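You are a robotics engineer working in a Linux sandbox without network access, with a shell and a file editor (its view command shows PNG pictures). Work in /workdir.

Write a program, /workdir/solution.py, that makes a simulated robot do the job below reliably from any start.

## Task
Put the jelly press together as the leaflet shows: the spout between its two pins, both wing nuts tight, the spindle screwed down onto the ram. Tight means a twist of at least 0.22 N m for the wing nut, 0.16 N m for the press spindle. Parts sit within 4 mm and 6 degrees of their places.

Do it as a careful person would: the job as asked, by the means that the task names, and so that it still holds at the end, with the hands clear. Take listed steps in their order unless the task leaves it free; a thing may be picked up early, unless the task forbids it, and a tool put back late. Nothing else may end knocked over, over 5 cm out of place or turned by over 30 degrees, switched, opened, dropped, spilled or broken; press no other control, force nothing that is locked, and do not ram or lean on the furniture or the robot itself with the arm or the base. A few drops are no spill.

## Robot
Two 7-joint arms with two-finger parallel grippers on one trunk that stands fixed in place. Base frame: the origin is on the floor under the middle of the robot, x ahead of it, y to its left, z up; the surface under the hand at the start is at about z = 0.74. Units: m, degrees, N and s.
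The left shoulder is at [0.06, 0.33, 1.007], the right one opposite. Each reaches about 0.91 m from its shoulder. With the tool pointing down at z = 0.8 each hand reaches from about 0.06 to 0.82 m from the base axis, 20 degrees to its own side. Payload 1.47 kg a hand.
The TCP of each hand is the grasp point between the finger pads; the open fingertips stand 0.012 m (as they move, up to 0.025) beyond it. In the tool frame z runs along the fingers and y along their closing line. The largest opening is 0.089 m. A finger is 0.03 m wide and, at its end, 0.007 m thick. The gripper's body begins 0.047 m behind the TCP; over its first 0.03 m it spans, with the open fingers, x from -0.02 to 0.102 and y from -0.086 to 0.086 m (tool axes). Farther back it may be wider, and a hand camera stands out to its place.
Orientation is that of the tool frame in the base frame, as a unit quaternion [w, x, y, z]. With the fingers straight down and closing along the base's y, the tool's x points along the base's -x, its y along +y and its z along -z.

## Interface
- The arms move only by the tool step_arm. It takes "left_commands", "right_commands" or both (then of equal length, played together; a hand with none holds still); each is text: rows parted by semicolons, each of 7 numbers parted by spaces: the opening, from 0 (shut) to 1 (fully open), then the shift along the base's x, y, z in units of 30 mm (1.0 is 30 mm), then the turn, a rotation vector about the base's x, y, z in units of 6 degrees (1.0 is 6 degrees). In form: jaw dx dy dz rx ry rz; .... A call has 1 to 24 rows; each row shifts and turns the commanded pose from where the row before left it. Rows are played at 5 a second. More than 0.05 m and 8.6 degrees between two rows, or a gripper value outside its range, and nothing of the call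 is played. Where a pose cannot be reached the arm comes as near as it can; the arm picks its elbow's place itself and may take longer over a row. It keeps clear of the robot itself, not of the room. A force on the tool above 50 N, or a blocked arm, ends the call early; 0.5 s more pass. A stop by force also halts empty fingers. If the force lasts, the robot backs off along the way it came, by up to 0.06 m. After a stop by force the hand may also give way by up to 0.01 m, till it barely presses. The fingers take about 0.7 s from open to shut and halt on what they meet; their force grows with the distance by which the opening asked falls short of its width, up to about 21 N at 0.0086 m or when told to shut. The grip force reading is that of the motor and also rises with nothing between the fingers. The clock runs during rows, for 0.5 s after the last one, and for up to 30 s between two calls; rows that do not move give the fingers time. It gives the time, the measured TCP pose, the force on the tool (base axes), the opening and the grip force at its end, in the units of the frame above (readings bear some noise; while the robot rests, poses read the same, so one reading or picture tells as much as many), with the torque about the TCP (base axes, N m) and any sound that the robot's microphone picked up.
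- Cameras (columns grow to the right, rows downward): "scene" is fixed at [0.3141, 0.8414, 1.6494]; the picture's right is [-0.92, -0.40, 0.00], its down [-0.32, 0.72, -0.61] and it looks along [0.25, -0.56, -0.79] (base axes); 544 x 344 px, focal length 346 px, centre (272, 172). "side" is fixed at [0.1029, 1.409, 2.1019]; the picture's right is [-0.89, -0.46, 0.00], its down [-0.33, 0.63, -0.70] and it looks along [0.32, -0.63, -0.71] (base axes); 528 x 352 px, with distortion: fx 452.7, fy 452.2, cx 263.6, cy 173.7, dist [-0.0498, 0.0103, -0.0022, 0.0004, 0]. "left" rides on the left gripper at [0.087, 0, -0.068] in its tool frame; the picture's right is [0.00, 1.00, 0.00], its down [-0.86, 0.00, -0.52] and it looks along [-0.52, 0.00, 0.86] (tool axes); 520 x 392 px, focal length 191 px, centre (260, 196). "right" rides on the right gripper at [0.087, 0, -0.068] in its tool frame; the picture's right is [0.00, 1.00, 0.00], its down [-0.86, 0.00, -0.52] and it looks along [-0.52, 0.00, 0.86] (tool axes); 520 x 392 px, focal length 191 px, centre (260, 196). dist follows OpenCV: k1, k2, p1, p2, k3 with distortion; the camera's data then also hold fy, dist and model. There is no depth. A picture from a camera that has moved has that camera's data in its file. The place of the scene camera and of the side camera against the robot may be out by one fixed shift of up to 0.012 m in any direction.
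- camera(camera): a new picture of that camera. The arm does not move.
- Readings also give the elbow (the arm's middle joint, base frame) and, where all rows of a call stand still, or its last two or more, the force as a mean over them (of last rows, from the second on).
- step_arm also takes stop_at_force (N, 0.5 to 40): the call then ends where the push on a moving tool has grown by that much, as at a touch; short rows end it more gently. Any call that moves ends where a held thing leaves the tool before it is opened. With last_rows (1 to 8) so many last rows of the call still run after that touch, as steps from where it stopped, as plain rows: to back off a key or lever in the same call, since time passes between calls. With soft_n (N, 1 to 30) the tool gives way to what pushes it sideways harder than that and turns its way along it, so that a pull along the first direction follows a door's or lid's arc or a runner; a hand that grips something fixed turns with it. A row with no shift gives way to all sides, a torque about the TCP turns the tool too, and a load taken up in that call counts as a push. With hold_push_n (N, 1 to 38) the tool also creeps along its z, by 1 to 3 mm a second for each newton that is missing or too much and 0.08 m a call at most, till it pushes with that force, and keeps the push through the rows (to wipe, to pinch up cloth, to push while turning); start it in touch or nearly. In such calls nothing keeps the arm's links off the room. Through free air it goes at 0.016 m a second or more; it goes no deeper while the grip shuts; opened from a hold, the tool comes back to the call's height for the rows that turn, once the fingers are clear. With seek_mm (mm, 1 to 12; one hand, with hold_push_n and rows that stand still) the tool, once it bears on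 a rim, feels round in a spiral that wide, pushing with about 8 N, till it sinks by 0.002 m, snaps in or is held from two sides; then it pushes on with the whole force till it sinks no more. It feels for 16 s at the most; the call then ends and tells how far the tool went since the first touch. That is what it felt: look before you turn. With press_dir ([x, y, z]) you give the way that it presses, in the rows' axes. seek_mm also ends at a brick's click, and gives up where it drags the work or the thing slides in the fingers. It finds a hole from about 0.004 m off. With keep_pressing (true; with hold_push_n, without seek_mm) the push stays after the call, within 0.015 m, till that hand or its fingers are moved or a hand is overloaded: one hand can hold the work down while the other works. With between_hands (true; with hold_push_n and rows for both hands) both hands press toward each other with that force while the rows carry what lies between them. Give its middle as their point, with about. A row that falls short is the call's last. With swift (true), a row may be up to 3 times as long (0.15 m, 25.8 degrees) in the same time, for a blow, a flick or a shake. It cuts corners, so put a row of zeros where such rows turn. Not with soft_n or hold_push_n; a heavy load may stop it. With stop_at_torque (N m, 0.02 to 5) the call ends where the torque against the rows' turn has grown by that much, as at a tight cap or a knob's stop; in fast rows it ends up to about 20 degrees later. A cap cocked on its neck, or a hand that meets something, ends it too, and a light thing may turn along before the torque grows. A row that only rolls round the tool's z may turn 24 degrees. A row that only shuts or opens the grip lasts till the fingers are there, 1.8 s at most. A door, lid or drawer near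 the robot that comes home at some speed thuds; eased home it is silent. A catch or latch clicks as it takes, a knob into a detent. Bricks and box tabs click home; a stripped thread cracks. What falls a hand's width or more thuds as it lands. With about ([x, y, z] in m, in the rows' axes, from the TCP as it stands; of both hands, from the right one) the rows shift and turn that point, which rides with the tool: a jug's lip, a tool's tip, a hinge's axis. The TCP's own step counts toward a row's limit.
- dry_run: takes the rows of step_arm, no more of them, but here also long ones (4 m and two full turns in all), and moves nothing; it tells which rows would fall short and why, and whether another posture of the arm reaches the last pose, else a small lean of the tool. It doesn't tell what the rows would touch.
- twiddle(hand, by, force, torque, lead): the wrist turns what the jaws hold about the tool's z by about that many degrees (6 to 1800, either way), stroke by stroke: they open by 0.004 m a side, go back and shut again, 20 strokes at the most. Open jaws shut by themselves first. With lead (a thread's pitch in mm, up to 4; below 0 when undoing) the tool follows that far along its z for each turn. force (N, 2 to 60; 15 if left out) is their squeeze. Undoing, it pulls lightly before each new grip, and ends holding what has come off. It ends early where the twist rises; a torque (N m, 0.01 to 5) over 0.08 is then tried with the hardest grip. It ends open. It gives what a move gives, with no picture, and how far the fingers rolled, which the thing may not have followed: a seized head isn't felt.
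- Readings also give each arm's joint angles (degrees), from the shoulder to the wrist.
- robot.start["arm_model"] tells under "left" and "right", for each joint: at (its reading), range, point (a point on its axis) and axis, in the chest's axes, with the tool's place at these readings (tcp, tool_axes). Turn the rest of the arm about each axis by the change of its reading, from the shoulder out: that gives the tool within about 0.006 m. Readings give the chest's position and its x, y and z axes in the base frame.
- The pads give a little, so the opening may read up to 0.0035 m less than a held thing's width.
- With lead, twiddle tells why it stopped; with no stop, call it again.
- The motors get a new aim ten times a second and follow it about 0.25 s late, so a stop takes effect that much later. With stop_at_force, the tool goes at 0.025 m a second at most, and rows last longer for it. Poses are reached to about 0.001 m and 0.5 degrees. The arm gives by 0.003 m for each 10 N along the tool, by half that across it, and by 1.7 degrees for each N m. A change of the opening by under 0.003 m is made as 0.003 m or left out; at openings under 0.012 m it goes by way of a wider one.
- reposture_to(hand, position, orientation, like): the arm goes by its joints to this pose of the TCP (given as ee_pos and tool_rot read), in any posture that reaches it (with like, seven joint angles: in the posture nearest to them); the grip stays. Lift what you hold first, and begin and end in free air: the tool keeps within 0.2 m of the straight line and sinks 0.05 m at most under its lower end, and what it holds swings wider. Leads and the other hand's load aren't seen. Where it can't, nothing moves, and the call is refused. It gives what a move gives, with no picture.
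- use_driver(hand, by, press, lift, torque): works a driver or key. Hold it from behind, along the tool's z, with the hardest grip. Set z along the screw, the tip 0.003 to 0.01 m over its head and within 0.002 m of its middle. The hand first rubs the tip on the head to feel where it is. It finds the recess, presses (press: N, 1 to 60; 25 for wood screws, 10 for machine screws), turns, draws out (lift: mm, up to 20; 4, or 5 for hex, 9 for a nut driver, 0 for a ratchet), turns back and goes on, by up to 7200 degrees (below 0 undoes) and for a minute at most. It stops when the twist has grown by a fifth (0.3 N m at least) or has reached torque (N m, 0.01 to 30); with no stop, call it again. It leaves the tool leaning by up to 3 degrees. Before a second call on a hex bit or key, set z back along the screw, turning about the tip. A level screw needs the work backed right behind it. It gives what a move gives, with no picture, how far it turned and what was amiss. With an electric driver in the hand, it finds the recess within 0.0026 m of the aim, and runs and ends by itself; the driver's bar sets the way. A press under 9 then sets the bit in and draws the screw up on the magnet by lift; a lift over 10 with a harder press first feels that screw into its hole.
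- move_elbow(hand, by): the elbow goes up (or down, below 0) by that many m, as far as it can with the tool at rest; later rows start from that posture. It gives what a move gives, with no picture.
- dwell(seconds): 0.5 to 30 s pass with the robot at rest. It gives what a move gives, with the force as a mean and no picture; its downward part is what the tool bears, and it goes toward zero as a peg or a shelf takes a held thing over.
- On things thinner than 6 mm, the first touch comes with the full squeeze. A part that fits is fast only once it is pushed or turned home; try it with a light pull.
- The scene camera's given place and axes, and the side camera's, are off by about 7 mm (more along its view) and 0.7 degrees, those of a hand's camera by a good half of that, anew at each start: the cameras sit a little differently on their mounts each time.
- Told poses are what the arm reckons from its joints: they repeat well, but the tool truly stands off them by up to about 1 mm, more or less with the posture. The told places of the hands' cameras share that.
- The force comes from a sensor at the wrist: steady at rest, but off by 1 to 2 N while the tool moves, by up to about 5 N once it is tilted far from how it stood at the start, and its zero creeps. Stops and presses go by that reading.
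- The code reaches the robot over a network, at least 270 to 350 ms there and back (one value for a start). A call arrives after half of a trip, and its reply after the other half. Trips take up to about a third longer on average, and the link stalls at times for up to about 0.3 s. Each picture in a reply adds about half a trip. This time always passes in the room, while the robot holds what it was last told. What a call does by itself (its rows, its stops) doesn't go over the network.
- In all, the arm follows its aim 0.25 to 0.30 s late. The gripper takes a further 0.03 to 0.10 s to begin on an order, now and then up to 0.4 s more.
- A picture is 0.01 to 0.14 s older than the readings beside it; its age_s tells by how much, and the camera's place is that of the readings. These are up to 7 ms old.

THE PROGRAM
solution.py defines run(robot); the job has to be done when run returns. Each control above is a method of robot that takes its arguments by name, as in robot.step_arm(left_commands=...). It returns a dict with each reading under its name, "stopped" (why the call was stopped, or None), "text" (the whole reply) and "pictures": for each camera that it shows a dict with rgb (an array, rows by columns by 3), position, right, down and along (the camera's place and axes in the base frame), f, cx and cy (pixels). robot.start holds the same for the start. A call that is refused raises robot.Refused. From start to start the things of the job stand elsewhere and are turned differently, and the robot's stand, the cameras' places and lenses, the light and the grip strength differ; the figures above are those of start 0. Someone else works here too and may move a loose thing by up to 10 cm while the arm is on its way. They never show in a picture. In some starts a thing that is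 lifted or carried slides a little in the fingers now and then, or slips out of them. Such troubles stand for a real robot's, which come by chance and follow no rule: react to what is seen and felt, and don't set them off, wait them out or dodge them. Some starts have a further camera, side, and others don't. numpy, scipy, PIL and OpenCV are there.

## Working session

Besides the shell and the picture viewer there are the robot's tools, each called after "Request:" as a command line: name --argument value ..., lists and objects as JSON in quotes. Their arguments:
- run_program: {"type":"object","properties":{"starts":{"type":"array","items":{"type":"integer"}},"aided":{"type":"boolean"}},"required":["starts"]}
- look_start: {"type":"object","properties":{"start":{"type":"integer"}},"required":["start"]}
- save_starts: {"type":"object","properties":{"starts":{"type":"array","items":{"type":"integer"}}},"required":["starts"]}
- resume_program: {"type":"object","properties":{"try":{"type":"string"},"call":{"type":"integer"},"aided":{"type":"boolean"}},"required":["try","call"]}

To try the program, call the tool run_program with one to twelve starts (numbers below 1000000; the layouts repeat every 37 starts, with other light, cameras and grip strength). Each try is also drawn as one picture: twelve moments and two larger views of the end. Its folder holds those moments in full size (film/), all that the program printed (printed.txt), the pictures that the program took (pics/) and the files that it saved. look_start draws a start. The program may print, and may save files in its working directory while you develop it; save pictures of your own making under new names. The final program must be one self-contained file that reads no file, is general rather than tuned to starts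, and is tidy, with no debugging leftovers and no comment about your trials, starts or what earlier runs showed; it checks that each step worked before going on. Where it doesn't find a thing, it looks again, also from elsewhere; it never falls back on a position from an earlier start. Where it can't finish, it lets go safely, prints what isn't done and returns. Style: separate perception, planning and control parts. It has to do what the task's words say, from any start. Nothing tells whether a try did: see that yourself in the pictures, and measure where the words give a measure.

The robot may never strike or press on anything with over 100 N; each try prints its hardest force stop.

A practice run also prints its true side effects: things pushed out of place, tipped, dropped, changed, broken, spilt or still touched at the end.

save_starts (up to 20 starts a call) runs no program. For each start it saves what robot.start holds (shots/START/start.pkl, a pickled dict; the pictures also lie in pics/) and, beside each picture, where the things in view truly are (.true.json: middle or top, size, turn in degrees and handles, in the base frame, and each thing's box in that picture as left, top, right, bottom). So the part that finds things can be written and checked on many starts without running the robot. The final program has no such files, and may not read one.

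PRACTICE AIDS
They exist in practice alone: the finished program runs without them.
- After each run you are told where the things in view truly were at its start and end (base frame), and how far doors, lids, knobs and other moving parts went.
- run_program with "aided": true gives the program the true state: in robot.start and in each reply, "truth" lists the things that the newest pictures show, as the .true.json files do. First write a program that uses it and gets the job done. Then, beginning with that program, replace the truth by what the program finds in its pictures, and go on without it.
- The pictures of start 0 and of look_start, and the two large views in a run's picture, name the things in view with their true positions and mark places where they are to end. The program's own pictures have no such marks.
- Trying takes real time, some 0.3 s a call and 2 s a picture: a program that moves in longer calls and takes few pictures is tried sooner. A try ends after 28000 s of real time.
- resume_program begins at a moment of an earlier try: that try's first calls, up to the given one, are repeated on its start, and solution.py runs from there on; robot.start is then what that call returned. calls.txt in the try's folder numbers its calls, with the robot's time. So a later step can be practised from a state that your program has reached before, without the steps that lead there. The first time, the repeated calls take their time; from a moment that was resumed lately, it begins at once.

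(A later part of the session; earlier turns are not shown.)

```bash
cd /workdir && ./build.sh && cat sm.sh lg.sh ctx.sh && cat src/a_geometry.py | head -120
```

```text
#!/bin/bash
# sm.sh run [pattern]
for r in /workdir/runs/$1*; do echo "== $(basename $r) $(tail -1 $r/calls.txt)"; grep -E "${2:-SEATED|LOST|TROUBLE|MOVED|NOT CONF|RELAY|found nut}" $r/log.txt | sed 's/ [0-9]*s\]/]/; s/  */ /g; s/\[ /[/g' | python3 -c "
import sys,re
for l in sys.stdin: print(re.sub(r'(\d\.\d\d)\d+',r'\1',l.rstrip())[:${3:-120}])"; done
#!/bin/bash
# lg.sh run from to
awk -v a=$2 -v b=$3 '{n=substr($1,2)+0} n>=a && n<=b' $(ls -d /workdir/runs/$1* | head -1)/log.txt | sed 's/ [0-9]*s\]/]/; s/  */ /g; s/\[ /[/g' | cut -c1-${4:-170}
#!/bin/bash
# ctx.sh run pattern before after [nth] [width] [filter-out]
n=$(grep -E "$2" $(ls -d /workdir/runs/$1* | head -1)/log.txt | sed -n "${5:-1}p" | sed 's/\[\([0-9]*\) .*/\1/')
/workdir/lg.sh $1 $((n-$3)) $((n+$4)) 400 | grep -vE "relaxed|CHECKP${7:+|$7}" | sed "s/{'stop_at_force': \([0-9]*\)}/s\1/; s/stopped in row \([0-9]*\).*/STOP\1/; s/, / /g" | python3 -c "
import sys,re
for l in sys.stdin: print(re.sub(r'(\d\.\d\d\d)\d+',r'\1',l.rstrip()).replace('-0. ','0 ').replace('0. ','0 ')[:${6:-125}])"
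"""Assemble the jelly press in the order of its leaflet.

The file has five parts: geometry (poses and part models), perception (finding the parts in
pictures), planning (reach, clearance, choice of grips), control (arm motions and touches) and
the job itself. Lengths are in metres and angles in radians unless a name says otherwise.
"""
import contextlib
import copy
import heapq
import itertools
from collections import namedtuple
from functools import cached_property, lru_cache

import cv2
import numpy as np
from scipy import ndimage, sparse
from scipy.linalg import block_diag
from scipy.spatial import ConvexHull, cKDTree

# =============================================================================================
# Geometry
# =============================================================================================

MM = 0.001
DEG = np.pi / 180
TABLE = 0.74
X, Y, Z = np.eye(3)
HANDS = ("left", "right")


def norm(v):
    return np.linalg.norm(v, axis=-1)


def unit(v):
    v = np.asarray(v, float)
    return v / np.maximum(norm(v), 1e-12)[..., None]


def wrap(angle, period=2 * np.pi):
    return (angle + period / 2) % period - period / 2


def heading(angle):
    return np.array([np.cos(angle), np.sin(angle), 0.0])


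def azimuth(v):
    return np.arctan2(v[1], v[0])


def turn(vector):
    """The pose that turns by a rotation vector."""
    pose = np.eye(4)
    pose[:3, :3] = cv2.Rodrigues(np.asarray(vector, float))[0]
    return pose


def turn_vector(pose):
    r = pose[:3, :3]
    axis = np.array([r[2, 1] - r[1, 2], r[0, 2] - r[2, 0], r[1, 0] - r[0, 1]]) / 2
    sine, cosine = norm(axis), (np.trace(r) - 1) / 2
    if sine < 1e-3 and cosine < 0:
        return cv2.Rodrigues(np.ascontiguousarray(r))[0].ravel()
    return axis * (np.arctan2(sine, cosine) / sine if sine > 1e-9 else 1.0)


def shift(x=0.0, y=0.0, z=0.0):
    pose = np.eye(4)
    pose[:3, 3] = x, y, z
    return pose


def place(x, y, z, yaw=0.0):
    return shift(x, y, z) @ turn(Z * yaw)


def inverse(pose):
    out = np.eye(4)
    out[:3, :3] = pose[:3, :3].T
    out[:3, 3] = -pose[:3, :3].T @ pose[:3, 3]
    return out


def carry(pose, points):
    return np.asarray(points) @ pose[:3, :3].T + pose[:3, 3]


def origin(pose):
    return pose[:3, 3]


def yaw_of(pose):
    return azimuth(pose[:3, 0])


def tilt_of(pose):
    return np.arccos(np.clip(pose[2, 2], -1, 1))


def turned_about(point, vector):
    """The motion that turns by a rotation vector about a point."""
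    return shift(*point) @ turn(vector) @ shift(*-np.asarray(point))


def apart(first, second):
    """The distance and the angle between two poses."""
    return norm(origin(first) - origin(second)), norm(turn_vector(inverse(first) @ second))


def raised(pose, height):
    return shift(z=height) @ pose


def polygon(apothem, sides, first_side=0.0):
    angles = first_side + (np.arange(sides) - 0.5) * 2 * np.pi / sides
    return apothem / np.cos(np.pi / sides) * np.c_[np.cos(angles), np.sin(angles)]


def circle(radius, count=16):
```

Request:
run_program --starts '[338,336,342,357,345,348,355,361,364,368]'

```text
start 338: the program ran to its end; ended at 2432 s after 1020 calls; force stops 0; side effects: none; picture: runs/041_start338/film.png
truly, at the start (base frame, m): jelly press stand middle [0.565, 0.25, 0.835], turned -87.0 degrees; juice pan middle [0.435, 0.605, 0.75], turned 12.0 degrees; socket ring middle [0.656, 0.484, 0.749], turned -86.0 degrees; oak stave middle [0.333, 0.143, 0.787], turned 83.0 degrees; oak stave middle [0.333, 0.03, 0.787], turned -86.0 degrees; oak stave middle [0.334, 0.091, 0.787], turned -90.0 degrees; oak stave middle [0.37, -0.234, 0.787], turned -29.0 degrees; oak stave middle [0.336, -0.127, 0.787], turned 173.0 degrees; oak stave middle [0.716, 0.155, 0.787], turned 168.0 degrees; oak stave middle [0.544, -0.298, 0.787], turned -98.0 degrees; oak stave middle [0.389, 0.113, 0.787], turned -137.0 degrees; oak stave middle [0.732, 0.317, 0.787], turned 89.0 degrees; basket hoop middle [0.652, 0.02, 0.748], turned -3.0 degrees; wooden ram middle [0.814, 0.627, 0.788], turned -61.0 degrees; press yoke middle [0.382, 0.297, 0.751], turned -91.0 degrees; thick washer middle [0.501, -0.15, 0.758], turned -90.0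 degrees
truly, at the end (base frame, m): jelly press stand middle [0.565, 0.25, 0.835], turned -87.0 degrees; juice pan middle [0.55, 0.25, 0.782], turned -87.0 degrees; socket ring middle [0.563, 0.251, 0.785], turned 73.0 degrees; oak stave middle [0.595, 0.203, 0.827], turned 33.0 degrees; oak stave middle [0.524, 0.212, 0.827], turned -48.0 degrees; oak stave middle [0.52, 0.283, 0.827], turned -127.0 degrees; oak stave middle [0.618, 0.234, 0.827], turned 73.0 degrees; oak stave middle [0.616, 0.271, 0.827], turned 113.0 degrees; oak stave middle [0.552, 0.304, 0.827], turned 13.0 degrees; oak stave middle [0.508, 0.247, 0.827], turned 93.0 degrees; oak stave middle [0.558, 0.194, 0.827], turned 173.0 degrees; oak stave middle [0.59, 0.3, 0.827], turned 153.0 degrees; basket hoop middle [0.564, 0.251, 0.865], turned 33.0 degrees; wooden ram middle [0.565, 0.25, 0.842], turned 122.0 degrees; press yoke middle [0.564, 0.249, 0.911], turned 93.0 degrees; thick washer middle [0.56, 0.362, 0.918], turned -174.0 degrees
The press is put together.

start 336: the program ran to its end; ended at 2909 s after 1172 calls; force stops 0; side effects: none; picture: runs/041_start336/film.png
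truly, at the start (base frame, m): jelly press stand middle [0.601, 0.251, 0.835], turned -6.0 degrees; juice pan middle [0.471, 0.534, 0.75], turned -87.0 degrees; socket ring middle [0.692, 0.496, 0.749], turned -81.0 degrees; oak stave middle [0.392, 0.03, 0.795], turned -91.0 degrees; oak stave middle [0.563, -0.073, 0.787], turned -1.0 degrees; oak stave middle [0.539, 0.09, 0.787], turned 40.0 degrees; oak stave middle [0.428, 0.266, 0.787], turned -99.0 degrees; oak stave middle [0.361, -0.194, 0.787], turned -106.0 degrees; oak stave middle [0.446, 0.092, 0.787], turned -75.0 degrees; oak stave middle [0.454, -0.283, 0.787], turned 151.0 degrees; oak stave middle [0.349, 0.087, 0.787], turned -63.0 degrees; oak stave middle [0.556, 0.027, 0.787], turned 85.0 degrees; basket hoop middle [0.684, 0.015, 0.748], turned -102.0 degrees; wooden ram middle [0.735, 0.732, 0.788], turned 106.0 degrees; press yoke middle [0.374, 0.256, 0.751], turned -84.0 degrees; thick washer middle [0.533, -0.152, 0.758], turned -92.0 degrees
truly, at the end (base frame, m): jelly press stand middle [0.601, 0.251, 0.835], turned -6.0 degrees; juice pan middle [0.6, 0.234, 0.782], turned -7.0 degrees; socket ring middle [0.602, 0.247, 0.785], turned -166.0 degrees; oak stave middle [0.561, 0.211, 0.827], turned -46.0 degrees; oak stave middle [0.633, 0.202, 0.827], turned -146.0 degrees; oak stave middle [0.656, 0.233, 0.827], turned 74.0 degrees; oak stave middle [0.589, 0.303, 0.827], turned 14.0 degrees; oak stave middle [0.627, 0.299, 0.827], turned -26.0 degrees; oak stave middle [0.546, 0.246, 0.827], turned -86.0 degrees; oak stave middle [0.596, 0.193, 0.827], turned -7.0 degrees; oak stave middle [0.557, 0.282, 0.827], turned 53.0 degrees; oak stave middle [0.653, 0.271, 0.827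], turned 114.0 degrees; basket hoop middle [0.601, 0.247, 0.865], turned 153.0 degrees; wooden ram middle [0.604, 0.25, 0.842], turned 51.0 degrees; press yoke middle [0.601, 0.251, 0.911], turned -7.0 degrees; thick washer middle [0.49, 0.264, 0.918], turned -98.0 degrees
Setback: the washer does not look seated
Setback: the nut was not gripped well
The press is put together.

start 342: the program ran to its end; ended at 1883 s after 814 calls; force stops 0; side effects: none; picture: runs/041_start342/film.png
truly, at the start (base frame, m): jelly press stand middle [0.597, 0.175, 0.835], turned -95.0 degrees; juice pan middle [0.467, 0.481, 0.75], turned 66.0 degrees; socket ring middle [0.75, 0.463, 0.749], turned 74.0 degrees; oak stave middle [0.577, -0.15, 0.787], turned 82.0 degrees; oak stave middle [0.402, 0.031, 0.787], turned 154.0 degrees; oak stave middle [0.564, -0.005, 0.787], turned 1.0 degrees; oak stave middle [0.724, -0.242, 0.787], turned -13.0 degrees; oak stave middle [0.499, -0.193, 0.787], turned 178.0 degrees; oak stave middle [0.56, -0.34, 0.787], turned 142.0 degrees; oak stave middle [0.497, -0.368, 0.787], turned 148.0 degrees; oak stave middle [0.438, -0.345, 0.787], turned -177.0 degrees; oak stave middle [0.747, 0.037, 0.787], turned -66.0 degrees; basket hoop middle [0.673, -0.085, 0.748], turned -176.0 degrees; wooden ram middle [0.818, 0.64, 0.788], turned 51.0 degrees; press yoke middle [0.41, 0.187, 0.751], turned 104.0 degrees; thick washer middle [0.551, -0.25, 0.758], turned -90.0 degrees
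truly, at the end (base frame, m): jelly press stand middle [0.597, 0.175, 0.835], turned -95.0 degrees; juice pan middle [0.583, 0.175, 0.782], turned -95.0 degrees; socket ring middle [0.6, 0.175, 0.785], turned -56.0 degrees; oak stave middle [0.631, 0.22, 0.827], turned 144.0 degrees; oak stave middle [0.583, 0.12, 0.827], turned -16.0 degrees; oak stave middle [0.594, 0.23, 0.827], turned 4.0 degrees; oak stave middle [0.552, 0.142, 0.827], turned 124.0 degrees; oak stave middle [0.621, 0.123, 0.827], turned -156.0 degrees; oak stave middle [0.648, 0.149, 0.827], turned 64.0 degrees; oak stave middle [0.559, 0.214, 0.827], turned 44.0 degrees; oak stave middle [0.653, 0.188, 0.827], turned -76.0 degrees; oak stave middle [0.543, 0.179, 0.827], turned 84.0 degrees; basket hoop middle [0.596, 0.175, 0.865], turned 64.0 degrees; wooden ram middle [0.598, 0.173, 0.842], turned 36.0 degrees; press yoke middle [0.598, 0.174, 0.911], turned -95.0 degrees; thick washer middle [0.588, 0.063, 0.918], turned 27.0 degrees
Setback: the left hand finds no clear way
Setback: the left hand finds no clear way
Setback: the left hand finds no clear way
Setback: the left hand finds no clear way
Setback: the left hand finds no clear way
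Setback: the left hand finds no clear way
Setback: the left hand finds no clear way
Setback: the left hand finds no clear way
Setback: the left hand finds no clear way
Setback: the left hand finds no clear way
Setback: the left hand finds no clear way
Setback: the left hand finds no clear way
Setback: the left hand finds no clear way
Setback: the left hand finds no clear way
Setback: the left hand finds no clear way
Stopped: the next part can't be got into its place
Not done: nut, spindle

start 357: the program ran to its end; ended at 2698 s after 1126 calls; force stops 0; side effects: none; picture: runs/041_start357/film.png
truly, at the start (base frame, m): jelly press stand middle [0.565, 0.25, 0.835], turned -90.0 degrees; juice pan middle [0.435, 0.557, 0.75], turned -88.0 degrees; socket ring middle [0.684, 0.488, 0.749], turned -77.0 degrees; oak stave middle [0.423, 0.103, 0.787], turned -36.0 degrees; oak stave middle [0.332, -0.067, 0.787], turned 166.0 degrees; oak stave middle [0.714, 0.195, 0.787], turned -89.0 degrees; oak stave middle [0.538, 0.084, 0.787], turned 11.0 degrees; oak stave middle [0.339, -0.017, 0.787], turned 80.0 degrees; oak stave middle [0.539, 0.03, 0.787], turned -8.0 degrees; oak stave middle [0.435, 0.219, 0.787], turned -72.0 degrees; oak stave middle [0.7, -0.204, 0.787], turned 37.0 degrees; oak stave middle [0.628, -0.279, 0.787], turned -117.0 degrees; basket hoop middle [0.663, 0.01, 0.748], turned -16.0 degrees; wooden ram middle [0.755, 0.656, 0.788], turned 60.0 degrees; press yoke middle [0.377, 0.27, 0.751], turned -94.0 degrees; thick washer middle [0.501, -0.15, 0.758], turned -90.0 degrees
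truly, at the end (base frame, m): jelly press stand middle [0.565, 0.25, 0.835], turned -90.0 degrees; juice pan middle [0.552, 0.251, 0.782], turned -90.0 degrees; socket ring middle [0.569, 0.251, 0.785], turned -90.0 degrees; oak stave middle [0.525, 0.287, 0.827], turned -130.0 degrees; oak stave middle [0.621, 0.269, 0.827], turned 109.0 degrees; oak stave middle [0.596, 0.299, 0.827], turned -30.0 degrees; oak stave middle [0.557, 0.196, 0.827], turned -11.0 degrees; oak stave middle [0.524, 0.215, 0.827], turned 130.0 degrees; oak stave middle [0.595, 0.202, 0.827], turned 30.0 degrees; oak stave middle [0.558, 0.306, 0.827], turned 10.0 degrees; oak stave middle [0.62, 0.232, 0.827], turned -111.0 degrees; oak stave middle [0.511, 0.251, 0.827], turned -90.0 degrees; basket hoop middle [0.566, 0.25, 0.865], turned 150.0 degrees; wooden ram middle [0.568, 0.25, 0.842], turned 80.0 degrees; press yoke middle [0.565, 0.25, 0.911], turned 90.0 degrees; thick washer middle [0.565, 0.137, 0.918], turned -148.0 degrees
The press is put together.

start 345: the program ran to its end; ended at 2274 s after 953 calls; force stops 0; side effects: none; picture: runs/041_start345/film.png
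truly, at the start (base frame, m): jelly press stand middle [0.652, 0.113, 0.835], turned 90.0 degrees; juice pan middle [0.534, 0.403, 0.75], turned 98.0 degrees; socket ring middle [0.748, 0.399, 0.749], turned -4.0 degrees; oak stave middle [0.395, 0.175, 0.787], turned -74.0 degrees; oak stave middle [0.387, -0.032, 0.787], turned 76.0 degrees; oak stave middle [0.523, -0.118, 0.795], turned -85.0 degrees; oak stave middle [0.564, -0.101, 0.787], turned -178.0 degrees; oak stave middle [0.572, -0.217, 0.787], turned -34.0 degrees; oak stave middle [0.79, -0.215, 0.787], turned -93.0 degrees; oak stave middle [0.554, -0.427, 0.787], turned -137.0 degrees; oak stave middle [0.404, -0.289, 0.787], turned -99.0 degrees; oak stave middle [0.434, -0.03, 0.787], turned 68.0 degrees; basket hoop middle [0.69, -0.131, 0.748], turned -85.0 degrees; wooden ram middle [0.811, 0.599, 0.788], turned 173.0 degrees; press yoke middle [0.459, 0.14, 0.751], turned -81.0 degrees; thick washer middle [0.589, -0.32, 0.758], turned -90.0 degrees
truly, at the end (base frame, m): jelly press stand middle [0.652, 0.113, 0.835], turned 90.0 degrees; juice pan middle [0.667, 0.115, 0.782], turned 89.0 degrees; socket ring middle [0.652, 0.116, 0.785], turned 10.0 degrees; oak stave middle [0.662, 0.169, 0.827], turned -11.0 degrees; oak stave middle [0.695, 0.15, 0.827], turned 129.0 degrees; oak stave middle [0.661, 0.059, 0.827], turned -170.0 degrees; oak stave middle [0.624, 0.066, 0.827], turned 149.0 degrees; oak stave middle [0.599, 0.096, 0.827], turned 110.0 degrees; oak stave middle [0.708, 0.114, 0.827], turned -91.0 degrees; oak stave middle [0.6, 0.134, 0.827], turned -111.0 degrees; oak stave middle [0.694, 0.078, 0.827], turned 49.0 degrees; oak stave middle [0.624, 0.163, 0.827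], turned -150.0 degrees; basket hoop middle [0.653, 0.116, 0.865], turned -31.0 degrees; wooden ram middle [0.652, 0.115, 0.842], turned -58.0 degrees; press yoke middle [0.653, 0.114, 0.911], turned -90.0 degrees; thick washer middle [0.651, 0.002, 0.918], turned 1.0 degrees
The press is put together.

start 348: the program ran to its end; ended at 2518 s after 1040 calls; force stops 0; side effects: none; picture: runs/041_start348/film.png
truly, at the start (base frame, m): jelly press stand middle [0.61, 0.156, 0.835], turned -99.0 degrees; juice pan middle [0.454, 0.472, 0.75], turned -82.0 degrees; socket ring middle [0.687, 0.4, 0.749], turned -91.0 degrees; oak stave middle [0.439, -0.382, 0.787], turned -179.0 degrees; oak stave middle [0.345, -0.162, 0.787], turned -78.0 degrees; oak stave middle [0.647, -0.373, 0.787], turned 148.0 degrees; oak stave middle [0.338, -0.007, 0.787], turned -93.0 degrees; oak stave middle [0.332, -0.1, 0.787], turned -119.0 degrees; oak stave middle [0.528, -0.049, 0.787], turned 62.0 degrees; oak stave middle [0.482, -0.363, 0.787], turned -62.0 degrees; oak stave middle [0.387, -0.337, 0.787], turned -120.0 degrees; oak stave middle [0.448, 0.126, 0.787], turned 101.0 degrees; basket hoop middle [0.65, -0.105, 0.748], turned 65.0 degrees; wooden ram middle [0.683, 0.595, 0.788], turned 47.0 degrees; press yoke middle [0.375, 0.158, 0.751], turned -92.0 degrees; thick washer middle [0.501, -0.25, 0.758], turned -90.0 degrees
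truly, at the end (base frame, m): jelly press stand middle [0.61, 0.155, 0.835], turned -99.0 degrees; juice pan middle [0.596, 0.157, 0.782], turned -99.0 degrees; socket ring middle [0.608, 0.156, 0.785], turned 62.0 degrees; oak stave middle [0.554, 0.163, 0.827], turned -98.0 degrees; oak stave middle [0.562, 0.125, 0.827], turned 122.0 degrees; oak stave middle [0.573, 0.197, 0.827], turned -138.0 degrees; oak stave middle [0.631, 0.103, 0.827], turned 22.0 degrees; oak stave middle [0.645, 0.199, 0.827], turned -38.0 degrees; oak stave middle [0.609, 0.211, 0.827], turned -178.0 degrees; oak stave middle [0.665, 0.166, 0.827], turned -78.0 degrees; oak stave middle [0.659, 0.128, 0.827], turned 62.0 degrees; oak stave middle [0.593, 0.101, 0.827], turned -18.0 degrees; basket hoop middle [0.608, 0.154, 0.865], turned 142.0 degrees; wooden ram middle [0.61, 0.154, 0.842], turned -141.0 degrees; press yoke middle [0.61, 0.156, 0.911], turned 81.0 degrees; thick washer middle [0.628, 0.266, 0.918], turned -97.0 degrees
Setback: the pan is not where it was
Setback: the spindle was not gripped well
The press is put together.

start 355: the program ran to its end; ended at 2683 s after 1104 calls; force stops 0; side effects: none; picture: runs/041_start355/film.png
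truly, at the start (base frame, m): jelly press stand middle [0.639, 0.173, 0.835], turned -88.0 degrees; juice pan middle [0.496, 0.438, 0.75], turned -82.0 degrees; socket ring middle [0.787, 0.453, 0.749], turned -86.0 degrees; oak stave middle [0.496, 0.04, 0.787], turned 99.0 degrees; oak stave middle [0.496, 0.226, 0.787], turned -107.0 degrees; oak stave middle [0.387, 0.119, 0.787], turned -157.0 degrees; oak stave middle [0.598, -0.17, 0.787], turned 93.0 degrees; oak stave middle [0.568, -0.328, 0.787], turned 121.0 degrees; oak stave middle [0.59, -0.061, 0.787], turned 57.0 degrees; oak stave middle [0.426, -0.329, 0.787], turned -121.0 degrees; oak stave middle [0.392, 0.046, 0.787], turned 77.0 degrees; oak stave middle [0.63, -0.347, 0.787], turned -70.0 degrees; basket hoop middle [0.717, -0.116, 0.748], turned -106.0 degrees; wooden ram middle [0.704, 0.649, 0.788], turned -136.0 degrees; press yoke middle [0.438, 0.128, 0.751], turned -90.0 degrees; thick washer middle [0.551, -0.25, 0.758], turned -90.0 degrees
truly, at the end (base frame, m): jelly press stand middle [0.639, 0.173, 0.835], turned -88.0 degrees; juice pan middle [0.624, 0.172, 0.782], turned -88.0 degrees; socket ring middle [0.638, 0.174, 0.785], turned 72.0 degrees; oak stave middle [0.632, 0.117, 0.827], turned -8.0 degrees; oak stave middle [0.628, 0.228, 0.827], turned 12.0 degrees; oak stave middle [0.67, 0.125, 0.827], turned 32.0 degrees; oak stave middle [0.596, 0.207, 0.827], turned 52.0 degrees; oak stave middle [0.692, 0.194, 0.827], turned 112.0 degrees; oak stave middle [0.667, 0.222, 0.827], turned -28.0 degrees; oak stave middle [0.584, 0.171, 0.827], turned -88.0 degrees; oak stave middle [0.598, 0.135, 0.827], turned 132.0 degrees; oak stave middle [0.693, 0.155, 0.827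], turned 72.0 degrees; basket hoop middle [0.637, 0.174, 0.865], turned 72.0 degrees; wooden ram middle [0.64, 0.173, 0.842], turned 47.0 degrees; press yoke middle [0.639, 0.172, 0.911], turned 92.0 degrees; thick washer middle [0.636, 0.285, 0.918], turned -86.0 degrees
Setback: the nut slipped out of the fingers
The press is put together.

start 361: the program ran to its end; ended at 2190 s after 910 calls; force stops 0; side effects: none; picture: runs/041_start361/film.png
truly, at the start (base frame, m): jelly press stand middle [0.548, 0.257, 0.835], turned -88.0 degrees; juice pan middle [0.413, 0.553, 0.75], turned -30.0 degrees; socket ring middle [0.677, 0.509, 0.749], turned -156.0 degrees; oak stave middle [0.49, -0.255, 0.787], turned 155.0 degrees; oak stave middle [0.71, 0.1, 0.787], turned 172.0 degrees; oak stave middle [0.703, 0.234, 0.787], turned -33.0 degrees; oak stave middle [0.346, -0.053, 0.787], turned -58.0 degrees; oak stave middle [0.546, -0.091, 0.787], turned -11.0 degrees; oak stave middle [0.479, -0.302, 0.787], turned -63.0 degrees; oak stave middle [0.389, -0.044, 0.795], turned -90.0 degrees; oak stave middle [0.331, 0.07, 0.787], turned -32.0 degrees; oak stave middle [0.718, -0.259, 0.787], turned 71.0 degrees; basket hoop middle [0.61, 0.033, 0.748], turned -90.0 degrees; wooden ram middle [0.724, 0.695, 0.788], turned -79.0 degrees; press yoke middle [0.389, 0.242, 0.751], turned -96.0 degrees; thick washer middle [0.481, -0.154, 0.758], turned -91.0 degrees
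truly, at the end (base frame, m): jelly press stand middle [0.548, 0.257, 0.835], turned -88.0 degrees; juice pan middle [0.534, 0.256, 0.782], turned -88.0 degrees; socket ring middle [0.548, 0.254, 0.785], turned 152.0 degrees; oak stave middle [0.602, 0.239, 0.827], turned -108.0 degrees; oak stave middle [0.493, 0.254, 0.827], turned 92.0 degrees; oak stave middle [0.505, 0.291, 0.827], turned 51.0 degrees; oak stave middle [0.579, 0.209, 0.827], turned 32.0 degrees; oak stave middle [0.575, 0.305, 0.827], turned -28.0 degrees; oak stave middle [0.507, 0.219, 0.827], turned 132.0 degrees; oak stave middle [0.541, 0.2, 0.827], turned 172.0 degrees; oak stave middle [0.537, 0.311, 0.827], turned 12.0 degrees; oak stave middle [0.601, 0.277, 0.827], turned 112.0 degrees; basket hoop middle [0.551, 0.257, 0.865], turned -49.0 degrees; wooden ram middle [0.548, 0.256, 0.842], turned -138.0 degrees; press yoke middle [0.548, 0.257, 0.911], turned 92.0 degrees; thick washer middle [0.545, 0.369, 0.918], turned -175.0 degrees
Setback: the spindle slipped out of the fingers
Setback: there is no way to move the spindle
Setback: there is no way to move the spindle
Setback: there is no way to move the spindle
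Setback: there is no way to move the spindle
Setback: there is no way to move the spindle
Setback: there is no way to move the spindle
Setback: there is no way to move the spindle
Setback: there is no way to move the spindle
Setback: there is no way to move the spindle
Setback: there is no way to move the spindle
Setback: there is no way to move the spindle
Setback: there is no way to move the spindle
Setback: there is no way to move the spindle
Setback: there is no way to move the spindle
Stopped: the next part can't be got into its place
Not done: spindle

start 364: the program ran to its end; ended at 2306 s after 956 calls; force stops 0; side effects: none; picture: runs/041_start364/film.png
truly, at the start (base frame, m): jelly press stand middle [0.665, 0.3, 0.835], turned -90.0 degrees; juice pan middle [0.544, 0.595, 0.75], turned -84.0 degrees; socket ring middle [0.785, 0.583, 0.749], turned -85.0 degrees; oak stave middle [0.487, 0.088, 0.795], turned -86.0 degrees; oak stave middle [0.51, 0.16, 0.787], turned 79.0 degrees; oak stave middle [0.598, 0.143, 0.787], turned 2.0 degrees; oak stave middle [0.445, 0.156, 0.787], turned 78.0 degrees; oak stave middle [0.497, -0.215, 0.787], turned -79.0 degrees; oak stave middle [0.436, -0.213, 0.787], turned -78.0 degrees; oak stave middle [0.65, -0.041, 0.787], turned 172.0 degrees; oak stave middle [0.538, -0.199, 0.787], turned -83.0 degrees; oak stave middle [0.721, -0.022, 0.787], turned 0.0 degrees; basket hoop middle [0.723, 0.073, 0.748], turned -92.0 degrees; wooden ram middle [0.81, 0.781, 0.788], turned 0.0 degrees; press yoke middle [0.474, 0.328, 0.751], turned -91.0 degrees; thick washer middle [0.601, -0.1, 0.758], turned -90.0 degrees
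truly, at the end (base frame, m): jelly press stand middle [0.665, 0.3, 0.835], turned -90.0 degrees; juice pan middle [0.651, 0.3, 0.782], turned -91.0 degrees; socket ring middle [0.664, 0.301, 0.785], turned 69.0 degrees; oak stave middle [0.694, 0.251, 0.827], turned 29.0 degrees; oak stave middle [0.655, 0.245, 0.827], turned -11.0 degrees; oak stave middle [0.657, 0.356, 0.827], turned -171.0 degrees; oak stave middle [0.695, 0.348, 0.827], turned 149.0 degrees; oak stave middle [0.719, 0.28, 0.827], turned 69.0 degrees; oak stave middle [0.624, 0.337, 0.827], turned -131.0 degrees; oak stave middle [0.622, 0.265, 0.827], turned -51.0 degrees; oak stave middle [0.719, 0.319, 0.827], turned -71.0 degrees; oak stave middle [0.61, 0.302, 0.827], turned 89.0 degrees; basket hoop middle [0.664, 0.299, 0.865], turned 109.0 degrees; wooden ram middle [0.666, 0.3, 0.842], turned -175.0 degrees; press yoke middle [0.665, 0.3, 0.911], turned 90.0 degrees; thick washer middle [0.664, 0.187, 0.918], turned -178.0 degrees
Setback: the ram slipped out of the fingers
The press is put together.

start 368: the program ran to its end; ended at 2269 s after 953 calls; force stops 0; side effects: none; picture: runs/041_start368/film.png
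truly, at the start (base frame, m): jelly press stand middle [0.692, 0.278, 0.835], turned -92.0 degrees; juice pan middle [0.515, 0.635, 0.75], turned 103.0 degrees; socket ring middle [0.746, 0.508, 0.749], turned -2.0 degrees; oak stave middle [0.566, 0.096, 0.787], turned -37.0 degrees; oak stave middle [0.763, 0.065, 0.787], turned -177.0 degrees; oak stave middle [0.518, 0.2, 0.787], turned 146.0 degrees; oak stave middle [0.616, -0.222, 0.787], turned 153.0 degrees; oak stave middle [0.648, 0.101, 0.787], turned -153.0 degrees; oak stave middle [0.375, 0.041, 0.787], turned 49.0 degrees; oak stave middle [0.459, 0.24, 0.787], turned -89.0 degrees; oak stave middle [0.487, 0.153, 0.787], turned -156.0 degrees; oak stave middle [0.51, 0.095, 0.787], turned -163.0 degrees; basket hoop middle [0.651, -0.022, 0.748], turned -84.0 degrees; wooden ram middle [0.747, 0.681, 0.788], turned -41.0 degrees; press yoke middle [0.405, 0.234, 0.751], turned 92.0 degrees; thick washer middle [0.551, -0.15, 0.758], turned -90.0 degrees
truly, at the end (base frame, m): jelly press stand middle [0.692, 0.278, 0.835], turned -92.0 degrees; juice pan middle [0.676, 0.277, 0.782], turned -92.0 degrees; socket ring middle [0.693, 0.277, 0.785], turned -92.0 degrees; oak stave middle [0.717, 0.228, 0.827], turned 28.0 degrees; oak stave middle [0.744, 0.294, 0.827], turned 107.0 degrees; oak stave middle [0.684, 0.333, 0.827], turned -173.0 degrees; oak stave middle [0.636, 0.28, 0.827], turned -93.0 degrees; oak stave middle [0.679, 0.223, 0.827], turned 168.0 degrees; oak stave middle [0.743, 0.256, 0.827], turned 67.0 degrees; oak stave middle [0.721, 0.325, 0.827], turned -32.0 degrees; oak stave middle [0.65, 0.315, 0.827], turned 48.0 degrees; oak stave middle [0.647, 0.243, 0.827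], turned -53.0 degrees; basket hoop middle [0.69, 0.279, 0.865], turned 27.0 degrees; wooden ram middle [0.692, 0.277, 0.842], turned -105.0 degrees; press yoke middle [0.693, 0.278, 0.911], turned -92.0 degrees; thick washer middle [0.696, 0.389, 0.918], turned -151.0 degrees
The press is put together.
```

```bash
cd /workdir && ./sm.sh 041 "LOST|TROUBLE|NO TOUCH|RELAY|TAKE.* nut|TAKE.* spindle|TIGHT" 130 | grep -v "no way to move\|no clear way" | cut -c1-130
```

```text
== 041_start336 1172 2908.8 s step_arm
[315] RELAY to [0.48 0.12 0.74 ] 0.00
[369] RELAY to [0.38 -0.27 0.74 ] 0.00
[446] RELAY to [0.63 0.62 0.74 ] 0.00
[529] LOST the washer does not look seated
[583] TAKE left nut [0.48 -0.15 0.75] tilt 0 lean 0 width 0.00 opening 0.02
[689] TIGHT nut True -0.15
[689] TAKE left nut [0.33 -0.13 0.74] tilt 101 lean 15 width 0.02 opening 0.04
[715] RELAY to [0.60 -0.02 0.74] 36.00
[735] TAKE right nut [0.62 -0.03 0.74] tilt 94 lean 11 width 0.02 opening 0.04
[757] RELAY to [0.60 -0.02 0.74] 36.00
[773] TAKE right nut [0.62 -0.03 0.74] tilt 101 lean 15 width 0.02 opening 0.04
[798] RELAY to [0.60 -0.03 0.74] 36.00
[821] TAKE right nut [0.62 -0.01 0.74] tilt 103 lean 10 width 0.02 opening 0.04
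[843] RELAY to [0.60 -0.02 0.74] 36.00
[862] TAKE right nut [0.61 -0.03 0.74] tilt 105 lean 10 width 0.02 opening 0.04
[884] RELAY to [0.60 -0.03 0.74] 36.00
[906] TAKE right nut [0.62 -0.01 0.74] tilt 115 lean 10 width 0.01 opening 0.03
[916] LOST the nut was not gripped well
[937] TAKE left nut [0.62 -0.00 0.74] tilt 95 lean 10 width 0.04 opening 0.06
[946] NO TOUCH
[962] RELAY to [0.60 -0.02 0.74] 36.00
[984] TAKE left nut [0.61 -0.02 0.75] tilt 0 lean 0 width 0.00 opening 0.02
[1093] TIGHT nut True -0.16
[1093] TAKE left spindle [0.62 -0.15 0.78] tilt 0 lean 20 width 0.05 opening 0.07
[1170] TIGHT spindle True 0.08
== 041_start338 1020 2431.4 s step_arm
[330] RELAY to [0.39 -0.26 0.74 ] 0.00
[405] RELAY to [0.69 0.56 0.74 ] 0.00
[541] TAKE left nut [0.44 -0.15 0.75] tilt 0 lean 0 width 0.00 opening 0.02
[645] TIGHT nut True -0.14
[645] TAKE left nut [0.34 -0.16 0.74] tilt 98 lean 13 width 0.02 opening 0.04
[672] RELAY to [0.61 -0.01 0.74] 36.00
[697] TAKE right nut [0.63 -0.01 0.74] tilt 98 lean 13 width 0.02 opening 0.04
[722] RELAY to [0.61 -0.01 0.74] 36.00
[747] TAKE right nut [0.63 -0.00 0.74] tilt 99 lean 10 width 0.02 opening 0.04
[769] RELAY to [0.61 -0.01 0.74] 36.00
[791] TAKE right nut [0.63 -0.01 0.74] tilt 97 lean 10 width 0.04 opening 0.06
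[816] RELAY to [0.61 -0.01 0.74] 36.00
[834] TAKE left nut [0.62 -0.01 0.75] tilt 0 lean 0 width 0.00 opening 0.02
[942] TIGHT nut True -0.15
[942] TAKE left spindle [0.59 -0.15 0.78] tilt 0 lean 10 width 0.05 opening 0.07
[1018] TIGHT spindle True 0.10
== 041_start342 814 1882.7 s step_arm
[247] RELAY to [0.49 0.03 0.74 ] 0.00
[334] RELAY to [0.49 0.03 0.74 ] 0.00
[385] RELAY to [0.49 0.03 0.74 ] 0.00
[436] RELAY to [0.72 0.33 0.74 ] 0.00
[508] RELAY to [0.69 0.56 0.74 ] 0.00
[636] RELAY to [0.64 -0.04 0.74 ] 0.00
[684] TAKE right nut [0.49 -0.25 0.75] tilt 0 lean 0 width 0.00 opening 0.02
[791] TIGHT nut True -0.15
[791] TAKE left nut [0.42 -0.23 0.75] tilt 133 lean 20 width 0.02 opening 0.04
[814] RELAY to [0.46 0.33 0.74] 36.00
[814] TROUBLE the next part can't be got into its place
== 041_start345 953 2273.5 s step_arm
[296] RELAY to [0.54 -0.01 0.74 ] 0.00
[371] RELAY to [0.54 -0.01 0.74 ] 0.00
[449] RELAY to [0.69 0.56 0.74 ] 0.00
[559] RELAY to [0.49 0.01 0.74 ] 0.00
[610] TAKE right nut [0.53 -0.32 0.75] tilt 0 lean 0 width 0.00 opening 0.02
[718] TIGHT nut True -0.17
[723] TAKE right nut [0.48 -0.31 0.75] tilt 0 lean 0 width 0.00 opening 0.02
[746] RELAY to [0.47 0.01 0.74] 0.00
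[751] TAKE left nut [0.47 0.01 0.75] tilt 0 lean 0 width 0.00 opening 0.02
[857] TIGHT nut True -0.16
[859] TAKE right spindle [0.67 -0.31 0.78] tilt 0 lean 20 width 0.05 opening 0.07
[951] TIGHT spindle True 0.08
== 041_start348 1040 2517.5 s step_arm
[57] LOST the pan is not where it was
[269] RELAY to [0.47 0.05 0.74] 0.00
[319] RELAY to [0.47 0.05 0.74] 0.00
[374] RELAY to [0.47 0.05 0.74] 0.00
[577] RELAY to [0.59 -0.1 0.74 ] 0.00
[625] TAKE right nut [0.45 -0.25 0.75] tilt 0 lean 0 width 0.00 opening 0.02
[739] TIGHT nut True -0.23
[754] TAKE right nut [0.34 -0.27 0.74] tilt 97 lean 12 width 0.02 opening 0.04
[780] RELAY to [0.41 0.07 0.74] 36.00
[795] TAKE left nut [0.42 0.08 0.74] tilt 99 lean 10 width 0.04 opening 0.06
[821] RELAY to [0.41 0.08 0.74] 36.00
[830] TAKE left nut [0.41 0.07 0.75] tilt 0 lean 0 width 0.00 opening 0.02
[936] TIGHT nut True -0.14
[938] TAKE right spindle [0.67 -0.29 0.76] tilt 90 lean 35 width 0.05 opening 0.07
[970] TAKE left spindle [0.61 0.16 0.95] tilt 0 lean 0 width 0.05 opening 0.07
[982] LOST the spindle was not gripped well
[1038] TIGHT spindle True -1.06
== 041_start355 1104 2682.6 s step_arm
[273] RELAY to [0.53 0.03 0.74 ] 0.00
[328] RELAY to [0.53 0.03 0.74 ] 0.00
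[388] RELAY to [0.53 0.03 0.74 ] 0.00
[451] RELAY to [0.51 0.03 0.74 ] 0.00
[509] RELAY to [0.68 -0.09 0.74 ] 0.00
[559] RELAY to [0.66 0.61 0.74] 0.00
[646] RELAY to [0.63 -0.04 0.74 ] 0.00
[706] RELAY to [0.63 -0.04 0.74 ] 0.00
[750] TAKE left nut [0.44 -0.25 0.75] tilt 0 lean 0 width 0.00 opening 0.02
[862] TIGHT nut True -0.17
[864] TAKE right nut [0.49 -0.25 0.75] tilt 0 lean 0 width 0.00 opening 0.02
[886] RELAY to [0.46 0.08 0.74 ] 0.00
[889] TAKE left nut [0.46 0.08 0.75] tilt 0 lean 0 width 0.00 opening 0.02
[900] LOST the nut slipped out of the fingers
[909] TAKE left nut [0.46 0.08 0.75] tilt 0 lean 0 width 0.04 opening 0.06
[1015] TIGHT nut True -0.16
[1017] TAKE right spindle [0.71 -0.29 0.76] tilt 90 lean 45 width 0.05 opening 0.07
[1102] TIGHT spindle True 0.10
== 041_start357 1126 2697.7 s step_arm
[310] RELAY to [0.38 -0.27 0.74 ] 0.00
[369] RELAY to [0.38 -0.27 0.74 ] 0.00
[444] RELAY to [0.68 0.57 0.74 ] 0.00
[536] NO TOUCH
[574] TAKE left nut [0.40 -0.14 0.75] tilt 99 lean 10 width 0.04 opening 0.06
[600] RELAY to [0.60 -0.02 0.74] 36.00
[624] TAKE left nut [0.61 -0.02 0.75] tilt 0 lean 0 width 0.00 opening 0.02
[732] TIGHT nut True -0.17
[732] TAKE left nut [0.33 -0.14 0.74] tilt 101 lean 15 width 0.02 opening 0.04
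[757] RELAY to [0.60 -0.02 0.74] 36.00
[773] TAKE right nut [0.62 -0.03 0.74] tilt 98 lean 13 width 0.02 opening 0.04
[798] RELAY to [0.60 -0.02 0.74] 36.00
[816] TAKE right nut [0.61 -0.03 0.74] tilt 102 lean 16 width 0.02 opening 0.04
[841] RELAY to [0.60 -0.02 0.74] 36.00
[859] TAKE right nut [0.61 -0.03 0.74] tilt 98 lean 13 width 0.02 opening 0.04
[884] RELAY to [0.60 -0.02 0.74] 36.00
[905] TAKE right nut [0.62 -0.03 0.74] tilt 112 lean 20 width 0.04 opening 0.06
[927] RELAY to [0.62 -0.02 0.74] 36.00
[942] TAKE left nut [0.63 -0.02 0.75] tilt 0 lean 0 width 0.00 opening 0.02
[1047] TIGHT nut True -0.15
[1047] TAKE left spindle [0.59 -0.15 0.78] tilt 0 lean 10 width 0.05 opening 0.07
[1124] TIGHT spindle True 0.12
== 041_start361 910 2190.3 s step_arm
[284] RELAY to [0.38 -0.27 0.74 ] 0.00
[344] RELAY to [0.38 -0.27 0.74 ] 0.00
[402] RELAY to [0.68 0.4 0.74 ] 0.00
[471] RELAY to [0.63 0.62 0.74 ] 0.00
[603] TAKE left nut [0.42 -0.15 0.75] tilt 0 lean 0 width 0.00 opening 0.02
[708] TIGHT nut True -0.15
[708] TAKE left nut [0.37 -0.15 0.75] tilt 0 lean 0 width 0.00 opening 0.02
[811] TIGHT nut True -0.27
[813] TAKE right spindle [0.79 -0.16 0.76] tilt 90 lean 20 width 0.05 opening 0.07
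[824] LOST the spindle slipped out of the fingers
[908] TROUBLE the next part can't be got into its place
== 041_start364 956 2305.7 s reposture_to
[358] RELAY to [0.53 0.17 0.74 ] 0.00
[425] LOST the ram slipped out of the fingers
[457] RELAY to [0.66 0.6 0.74] 0.00
[572] RELAY to [0.48 0.2 0.74 ] 0.00
[629] TAKE left nut [0.54 -0.1 0.75] tilt 0 lean 0 width 0.00 opening 0.02
[734] TIGHT nut True -0.15
[734] TAKE left nut [0.50 -0.11 0.75] tilt 97 lean 10 width 0.04 opening 0.06
[760] RELAY to [0.51 0.41 0.74] 36.00
[770] TAKE left nut [0.50 0.42 0.75] tilt 0 lean 0 width 0.00 opening 0.02
[876] TIGHT nut True -0.16
[876] TAKE left spindle [0.68 -0.1 0.78] tilt 0 lean 20 width 0.05 opening 0.07
[951] TIGHT spindle True 0.10
== 041_start368 953 2269.1 s step_arm
[294] RELAY to [0.51 0.17 0.74 ] 0.00
[343] RELAY to [0.51 0.17 0.74 ] 0.00
[422] RELAY to [0.66 0.6 0.74] 0.00
[550] TAKE left nut [0.5 -0.15 0.75] tilt 0 lean 0 width 0.00 opening 0.02
[656] TIGHT nut True -0.17
[656] TAKE left nut [0.40 -0.15 0.74] tilt 101 lean 15 width 0.02 opening 0.04
[681] RELAY to [0.65 -0.00 0.74] 36.00
[702] TAKE left nut [0.67 0.01 0.74] tilt 95 lean 12 width 0.04 opening 0.06
[725] RELAY to [0.65 0.00 0.74] 36.00
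[752] TAKE left nut [0.65 -0.00 0.75] tilt 0 lean 0 width 0.00 opening 0.02
[868] TIGHT nut True -0.18
[870] TAKE right spindle [0.68 -0.16 0.76] tilt 92 lean 35 width 0.05 opening 0.07
[951] TIGHT spindle True 0.01
```

```bash
cd /workdir && cat src/f_route.py src/g_views.py
```

```text
# =============================================================================================
# Planning: reach, clearance and routes
# =============================================================================================

LONGEST_ARM = 0.642       # from shoulder to wrist, with the elbow still a little bent
FLANGE = 0.247            # from the TCP back to the level of the wrist joint
WRIST_OFFSET = 0.076      # from the tool's axis to the wrist joint
ROW_SHIFT, ROW_TURN = 0.035, 8 * DEG
OVER_LOOSE_THINGS = TABLE + 0.115
BERTH = 0.02              # clearance kept while crossing the table

Load = namedtuple("Load", "shape pose")               # a held part; its pose is in the tool's frame
Route = namedtuple("Route", "across down joints")


class Chain:
    """The joints of one arm."""

    def __init__(self, model, chest):
        self.zero, self.limits = np.radians(model["at"]), np.radians(model["range"])
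        self.points = carry(chest, model["point"])
        self.axes = unit(np.array(model["axis"]) @ chest[:3, :3].T)
        self.shoulder = self.points[0]
        self.tool = chest @ shift(*model["tcp"])
        self.tool[:3, :3] = chest[:3, :3] @ np.array(model["tool_axes"]).T
        quarter, half = (np.array([turned_about(p, a * angle)
                                   for p, a in zip(self.points, self.axes)])
                         for angle in (np.pi / 2, np.pi))
        self.fixed = (np.eye(4) + half) / 2
        self.cosine, self.sine = np.eye(4) - self.fixed, quarter - self.fixed

    def forward(self, joints):
        """The tool's pose, and a point and the direction of each joint's axis."""
        angles = (joints - self.zero)[:, None, None]
        frames = np.array(list(itertools.accumulate(
            self.fixed + np.cos(angles) * self.cosine + np.sin(angles) * self.sine, np.matmul)))
        points, axes = (np.einsum("nij,nj->ni", frames[:, :3, :3], v)
                        for v in (self.points, self.axes))
        return frames[-1] @ self.tool, points + frames[:, :3, 3], axes

    def solve(self, joints, tool, moving=np.ones(7), rounds=12):
        """The joints that the least motion leads to for this pose, or None."""
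        for _ in range(rounds):
            now, points, axes = self.forward(joints)
            error = np.r_[origin(tool) - origin(now), turn_vector(tool @ inverse(now))]
            if norm(error) < 1e-3:
                inside = np.all(np.abs(joints - self.limits.mean(1))
                                < np.ptp(self.limits, axis=1) / 2 - 3 * DEG)
                return joints if inside else None
            slopes = np.hstack([np.cross(axes, origin(now) - points), axes]) * moving[:, None]
            step = slopes @ np.linalg.solve(slopes.T @ slopes + 1e-4 * np.eye(6), error)
            joints = joints + step * min(1, 0.3 / np.abs(step).max())
        return None

    def elbow_up(self, tool):
        """The joints for a pose with the upper arm not rolled, or None."""
        guess = np.radians([0, 10, 0, 100, 0, 90, 0])
        guess[0] = azimuth(origin(tool) - self.shoulder) * self.axes[0, 2]
        return self.solve(guess, tool, np.arange(7) != 2, 40)

    def stretch(self, tools):
        """About how far the wrist stands from the shoulder at each pose."""
        axis = tools[..., :3, 2]
        back = self.shoulder - tools[..., :3, 3] + FLANGE * axis
        along = np.sum(back * axis, -1)
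        return np.hypot(along, norm(back - along[..., None] * axis) - WRIST_OFFSET)

    def wrist_angle(self, tools):
        """About how far the last joint is turned from the middle of its range at each pose."""
        side, axis = tools[..., :3, 0], tools[..., :3, 2]
        level = side + (axis - Z) * side[..., 2:] / (1.0001 - axis[..., 2:])
        out = tools[..., :3, 3] - self.shoulder
        return wrap(np.arctan2(level[..., 1], level[..., 0]) - np.arctan2(out[..., 1], out[..., 0]))

    def effort(self, tools):
        """How awkward each pose is for the arm; infinite if it is out of reach."""
        lean, stretch, wrist = lean_of(tools), self.stretch(tools), abs(self.wrist_angle(tools))
        cost = lean + 10 * np.maximum(stretch - 0.61, 0) + np.maximum(wrist - 125 * DEG, 0)
        return np.where((lean < 58 * DEG) & (stretch < LONGEST_ARM) & (wrist < 155 * DEG),
                        cost, np.inf)

    def pulled_in(self, tool):
        """The pose, drawn level toward the shoulder till it is within reach."""
        inward = unit((self.shoulder - origin(tool)) * (1, 1, 0))
        for _ in range(20):
            excess = self.stretch(tool) - LONGEST_ARM
            if excess < 0.1 * MM:
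                break
            tool = shift(*inward * excess) @ tool
        return tool

    def balls(self, joints):
        """Middles of balls that cover the links; the first ones cover the column."""
        tool, points, axes = self.forward(joints)
        bones = [self.shoulder - 0.26 * Z, *points[[0, 2, 3, 4]],
                 origin(tool) - FLANGE * tool[:3, 2]]
        bulge = points[4] + 0.04 * np.sign(self.shoulder[1]) * axes[5]
        housing = [bulge, bulge + 0.05 * unit(points[3] - points[4])]
        return np.vstack([np.linspace(a, b, n) for a, b, n in
                          zip(bones, bones[1:], (7, 7, 2, 9, 3))] + housing)


class Room:
    """What a moving hand must keep clear of: points on things, and balls on the robot."""

    LINK = 0.06

    def __init__(self, points, robot_balls=()):
        self.points = np.reshape(points, (-1, 3))
        self.balls = np.reshape(robot_balls, (-1, 3))
        self.tree = cKDTree(self.points)

    def gap(self, shape, pose, enough=BERTH):
        """The clearance of a body from the things, the table aside."""
        near = self.tree.query_ball_point(carry(pose, shape.middle), shape.radius + enough,
                                          return_sorted=False)
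        gap = shape.gap(carry(inverse(pose), self.points[near]), enough)
        return min(gap, shape.gap(carry(inverse(pose), self.balls), enough + self.LINK) - self.LINK)

    def hand_gap(self, tool, opening, load=None, enough=BERTH):
        gap = self.gap(gripper(opening), tool, enough)
        return min(gap, self.gap(load.shape, tool @ load.pose, enough)) if load else gap

    def links_clear(self, balls):
        """Whether an arm's moving links are clear of the table, the things and the robot."""
        balls = balls[14:]
        others = norm(balls[:, None] - self.balls[7:]).min(initial=1) - 2 * self.LINK
        things = self.tree.query(balls, distance_upper_bound=0.1)[0].min() - self.LINK
        return min(others, things, balls[:, 2].min() - self.LINK - TABLE) > 0.005


def lowest(tool, opening, load=None):
    """The height of the lowest point of a hand and what it holds."""
    low = carry(tool, gripper(opening).corners)[:, 2].min()
    return min(low, carry(tool @ load.pose, load.shape.corners)[:, 2].min()) if load else low


def glide(start, end, spin=None, when=(0, 1), step=ROW_SHIFT):
    """Tool poses along a line, turning by spin about the vertical over a part of the way."""
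    (yaw, lean), (last_yaw, last_lean) = yaw_and_lean(start), yaw_and_lean(end)
    spin = wrap(last_yaw - yaw) if spin is None else spin
    moves = norm(origin(end) - origin(start)) / step
    turns = 1.05 * np.hypot(spin, norm(last_lean - lean)) / ROW_TURN
    knots = np.unique([0, *when, 1])
    poses = []
    for a, b in zip(knots, knots[1:]):
        count = max(moves * (b - a), turns if a == when[0] else 0, 1e-6)
        for t in np.linspace(a, b, int(np.ceil(count)) + 1)[1:]:
            share = np.interp(t, when, (0, 1))
            poses.append(tool_pose(origin(start) + t * (origin(end) - origin(start)),
                                   yaw + share * spin, lean + share * (last_lean - lean)))
    return poses


def follow(chain, joints, poses, room):
    """The joints at the end of a way, or None if the arm can't go it."""
    for pose in poses:
        joints = chain.solve(joints, pose)
        if joints is None or not room.links_clear(chain.balls(joints)):
            return None
    return joints


def find_route(chain, joints, start, goal, room, opening, load=None):
    """A route that leads up, across and down to the goal; or None."""
    def column(foot, height):
        line = glide(foot, raised(foot, height - foot[2, 3]), step=0.02)
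        return [foot] + [chain.pulled_in(pose) for pose in line]

    def clear(poses, margin):
        return all(room.hand_gap(pose, opening, load, margin + MM) >= margin for pose in poses)

    margins = [min(most, room.hand_gap(end, opening, load) - slack)
               for end, most, slack in ((start, 0, 2 * MM), (goal, 3 * MM, 0.7 * MM))]
    base = max(end[2, 3] + max(0, OVER_LOOSE_THINGS - lowest(end, opening, load))
               for end in (start, goal))
    spin = wrap(yaw_and_lean(goal)[0] - yaw_and_lean(start)[0])
    for height in base + np.array([0, 0.02, 0.045, 0.07, 0.1, 0.14, 0.18, 0.23]):
        up, down = column(start, height), column(goal, height)[::-1]
        if not (clear(up, margins[0]) and clear(down, margins[1])):
            continue
        for way, when in itertools.product((spin, spin - np.copysign(2 * np.pi, spin)),
                                           ((0, 1), (0.5, 1), (0, 0.5))):
            across = [chain.pulled_in(pose) for pose in glide(up[-1], down[0], way, when)]
            if min(lowest(pose, opening, load) for pose in across) < OVER_LOOSE_THINGS - 0.01:
                continue
            if clear(across, BERTH - MM):
                end = follow(chain, joints, up[1:] + across + down[1:], room)
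                if end is not None:
                    return Route(up[1:] + across, down[1:], end)
    return None


# =============================================================================================
# Planning: where to look from
# =============================================================================================

SURVEY_HEIGHT = TABLE + 0.32


def parking(chain):
    """Where a hand waits, out of the other's way and clear of the work."""
    side = np.sign(chain.shoulder[1])
    return tool_pose((0.3, side * 0.55, SURVEY_HEIGHT + 0.02), side * 130 * DEG)


def coverage(view, cells):
    """How well a view shows each cell from each of four sides."""
    sight = view.eye - cells
    sides = np.array([X, Y, -X, -Y])
    facing = np.maximum(unit(sight * (1, 1, 0)) @ sides.T, 0) ** 2
    sharpness = np.minimum(0.42 / norm(sight), 1.1) ** 3
    return facing * (sharpness * view.shows(cells))[:, None]


def next_views(chains, views, cells, outline, count, least_gain):
    """The hands and tool poses whose pictures would add the most to what is seen of the cells."""
    options = []
    for hand, chain in chains.items():
        for radius, bearing, facing in itertools.product(
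                (0.32, 0.42, 0.52, 0.62), np.arange(-120, 121, 15) * DEG,
                np.arange(45, 316, 45) * DEG):
            point = chain.shoulder * (1, 1, 0) + radius * heading(bearing) + SURVEY_HEIGHT * Z
            own_side = point[1] * np.sign(chain.shoulder[1]) > -0.1
            if own_side and -0.06 < depth_inside(outline, point):
                tool = tool_pose(point, bearing + facing)
                options.append((hand, tool, coverage(views[0].imagined(tool), cells)))
    covered, chosen = sum(coverage(view, cells) for view in views), []
    while options and len(chosen) < count:
        gains = [np.mean(np.exp(-2 * covered) * (1 - np.exp(-2 * more))) for *_, more in options]
        if max(gains) < least_gain:
            break
        hand, tool, more = options.pop(int(np.argmax(gains)))
        covered = covered + more
        chosen.append((hand, tool))
    return chosen


def views_round(chains, room, point, height, count):
    """Hands and tool poses that show a point from several sides, with the camera over it."""
    def clear(chain, tool):
        while room.hand_gap(chain.pulled_in(tool), WIDEST, enough=0.03) < 0.025:
            tool = raised(tool, 0.015)
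        return chain.pulled_in(tool)

    chosen = []
    for yaw in np.arange(count) * 2 * np.pi / count:
        options = []
        for (hand, chain), turned in itertools.product(chains.items(), np.radians([0, 25, -25])):
            aim = point + height * Z - 0.02 * heading(yaw + turned)
            tool = clear(chain, tool_pose(aim, yaw + turned))
            if abs(chain.wrist_angle(tool)) < 150 * DEG:
                cost = norm(origin(tool) - aim) + 0.05 * abs(turned) + 0.1 * chain.stretch(tool)
                options.append((cost, hand, tool))
        chosen += [option[1:] for option in sorted(options, key=lambda option: option[0])[:1]]
    return chosen
```

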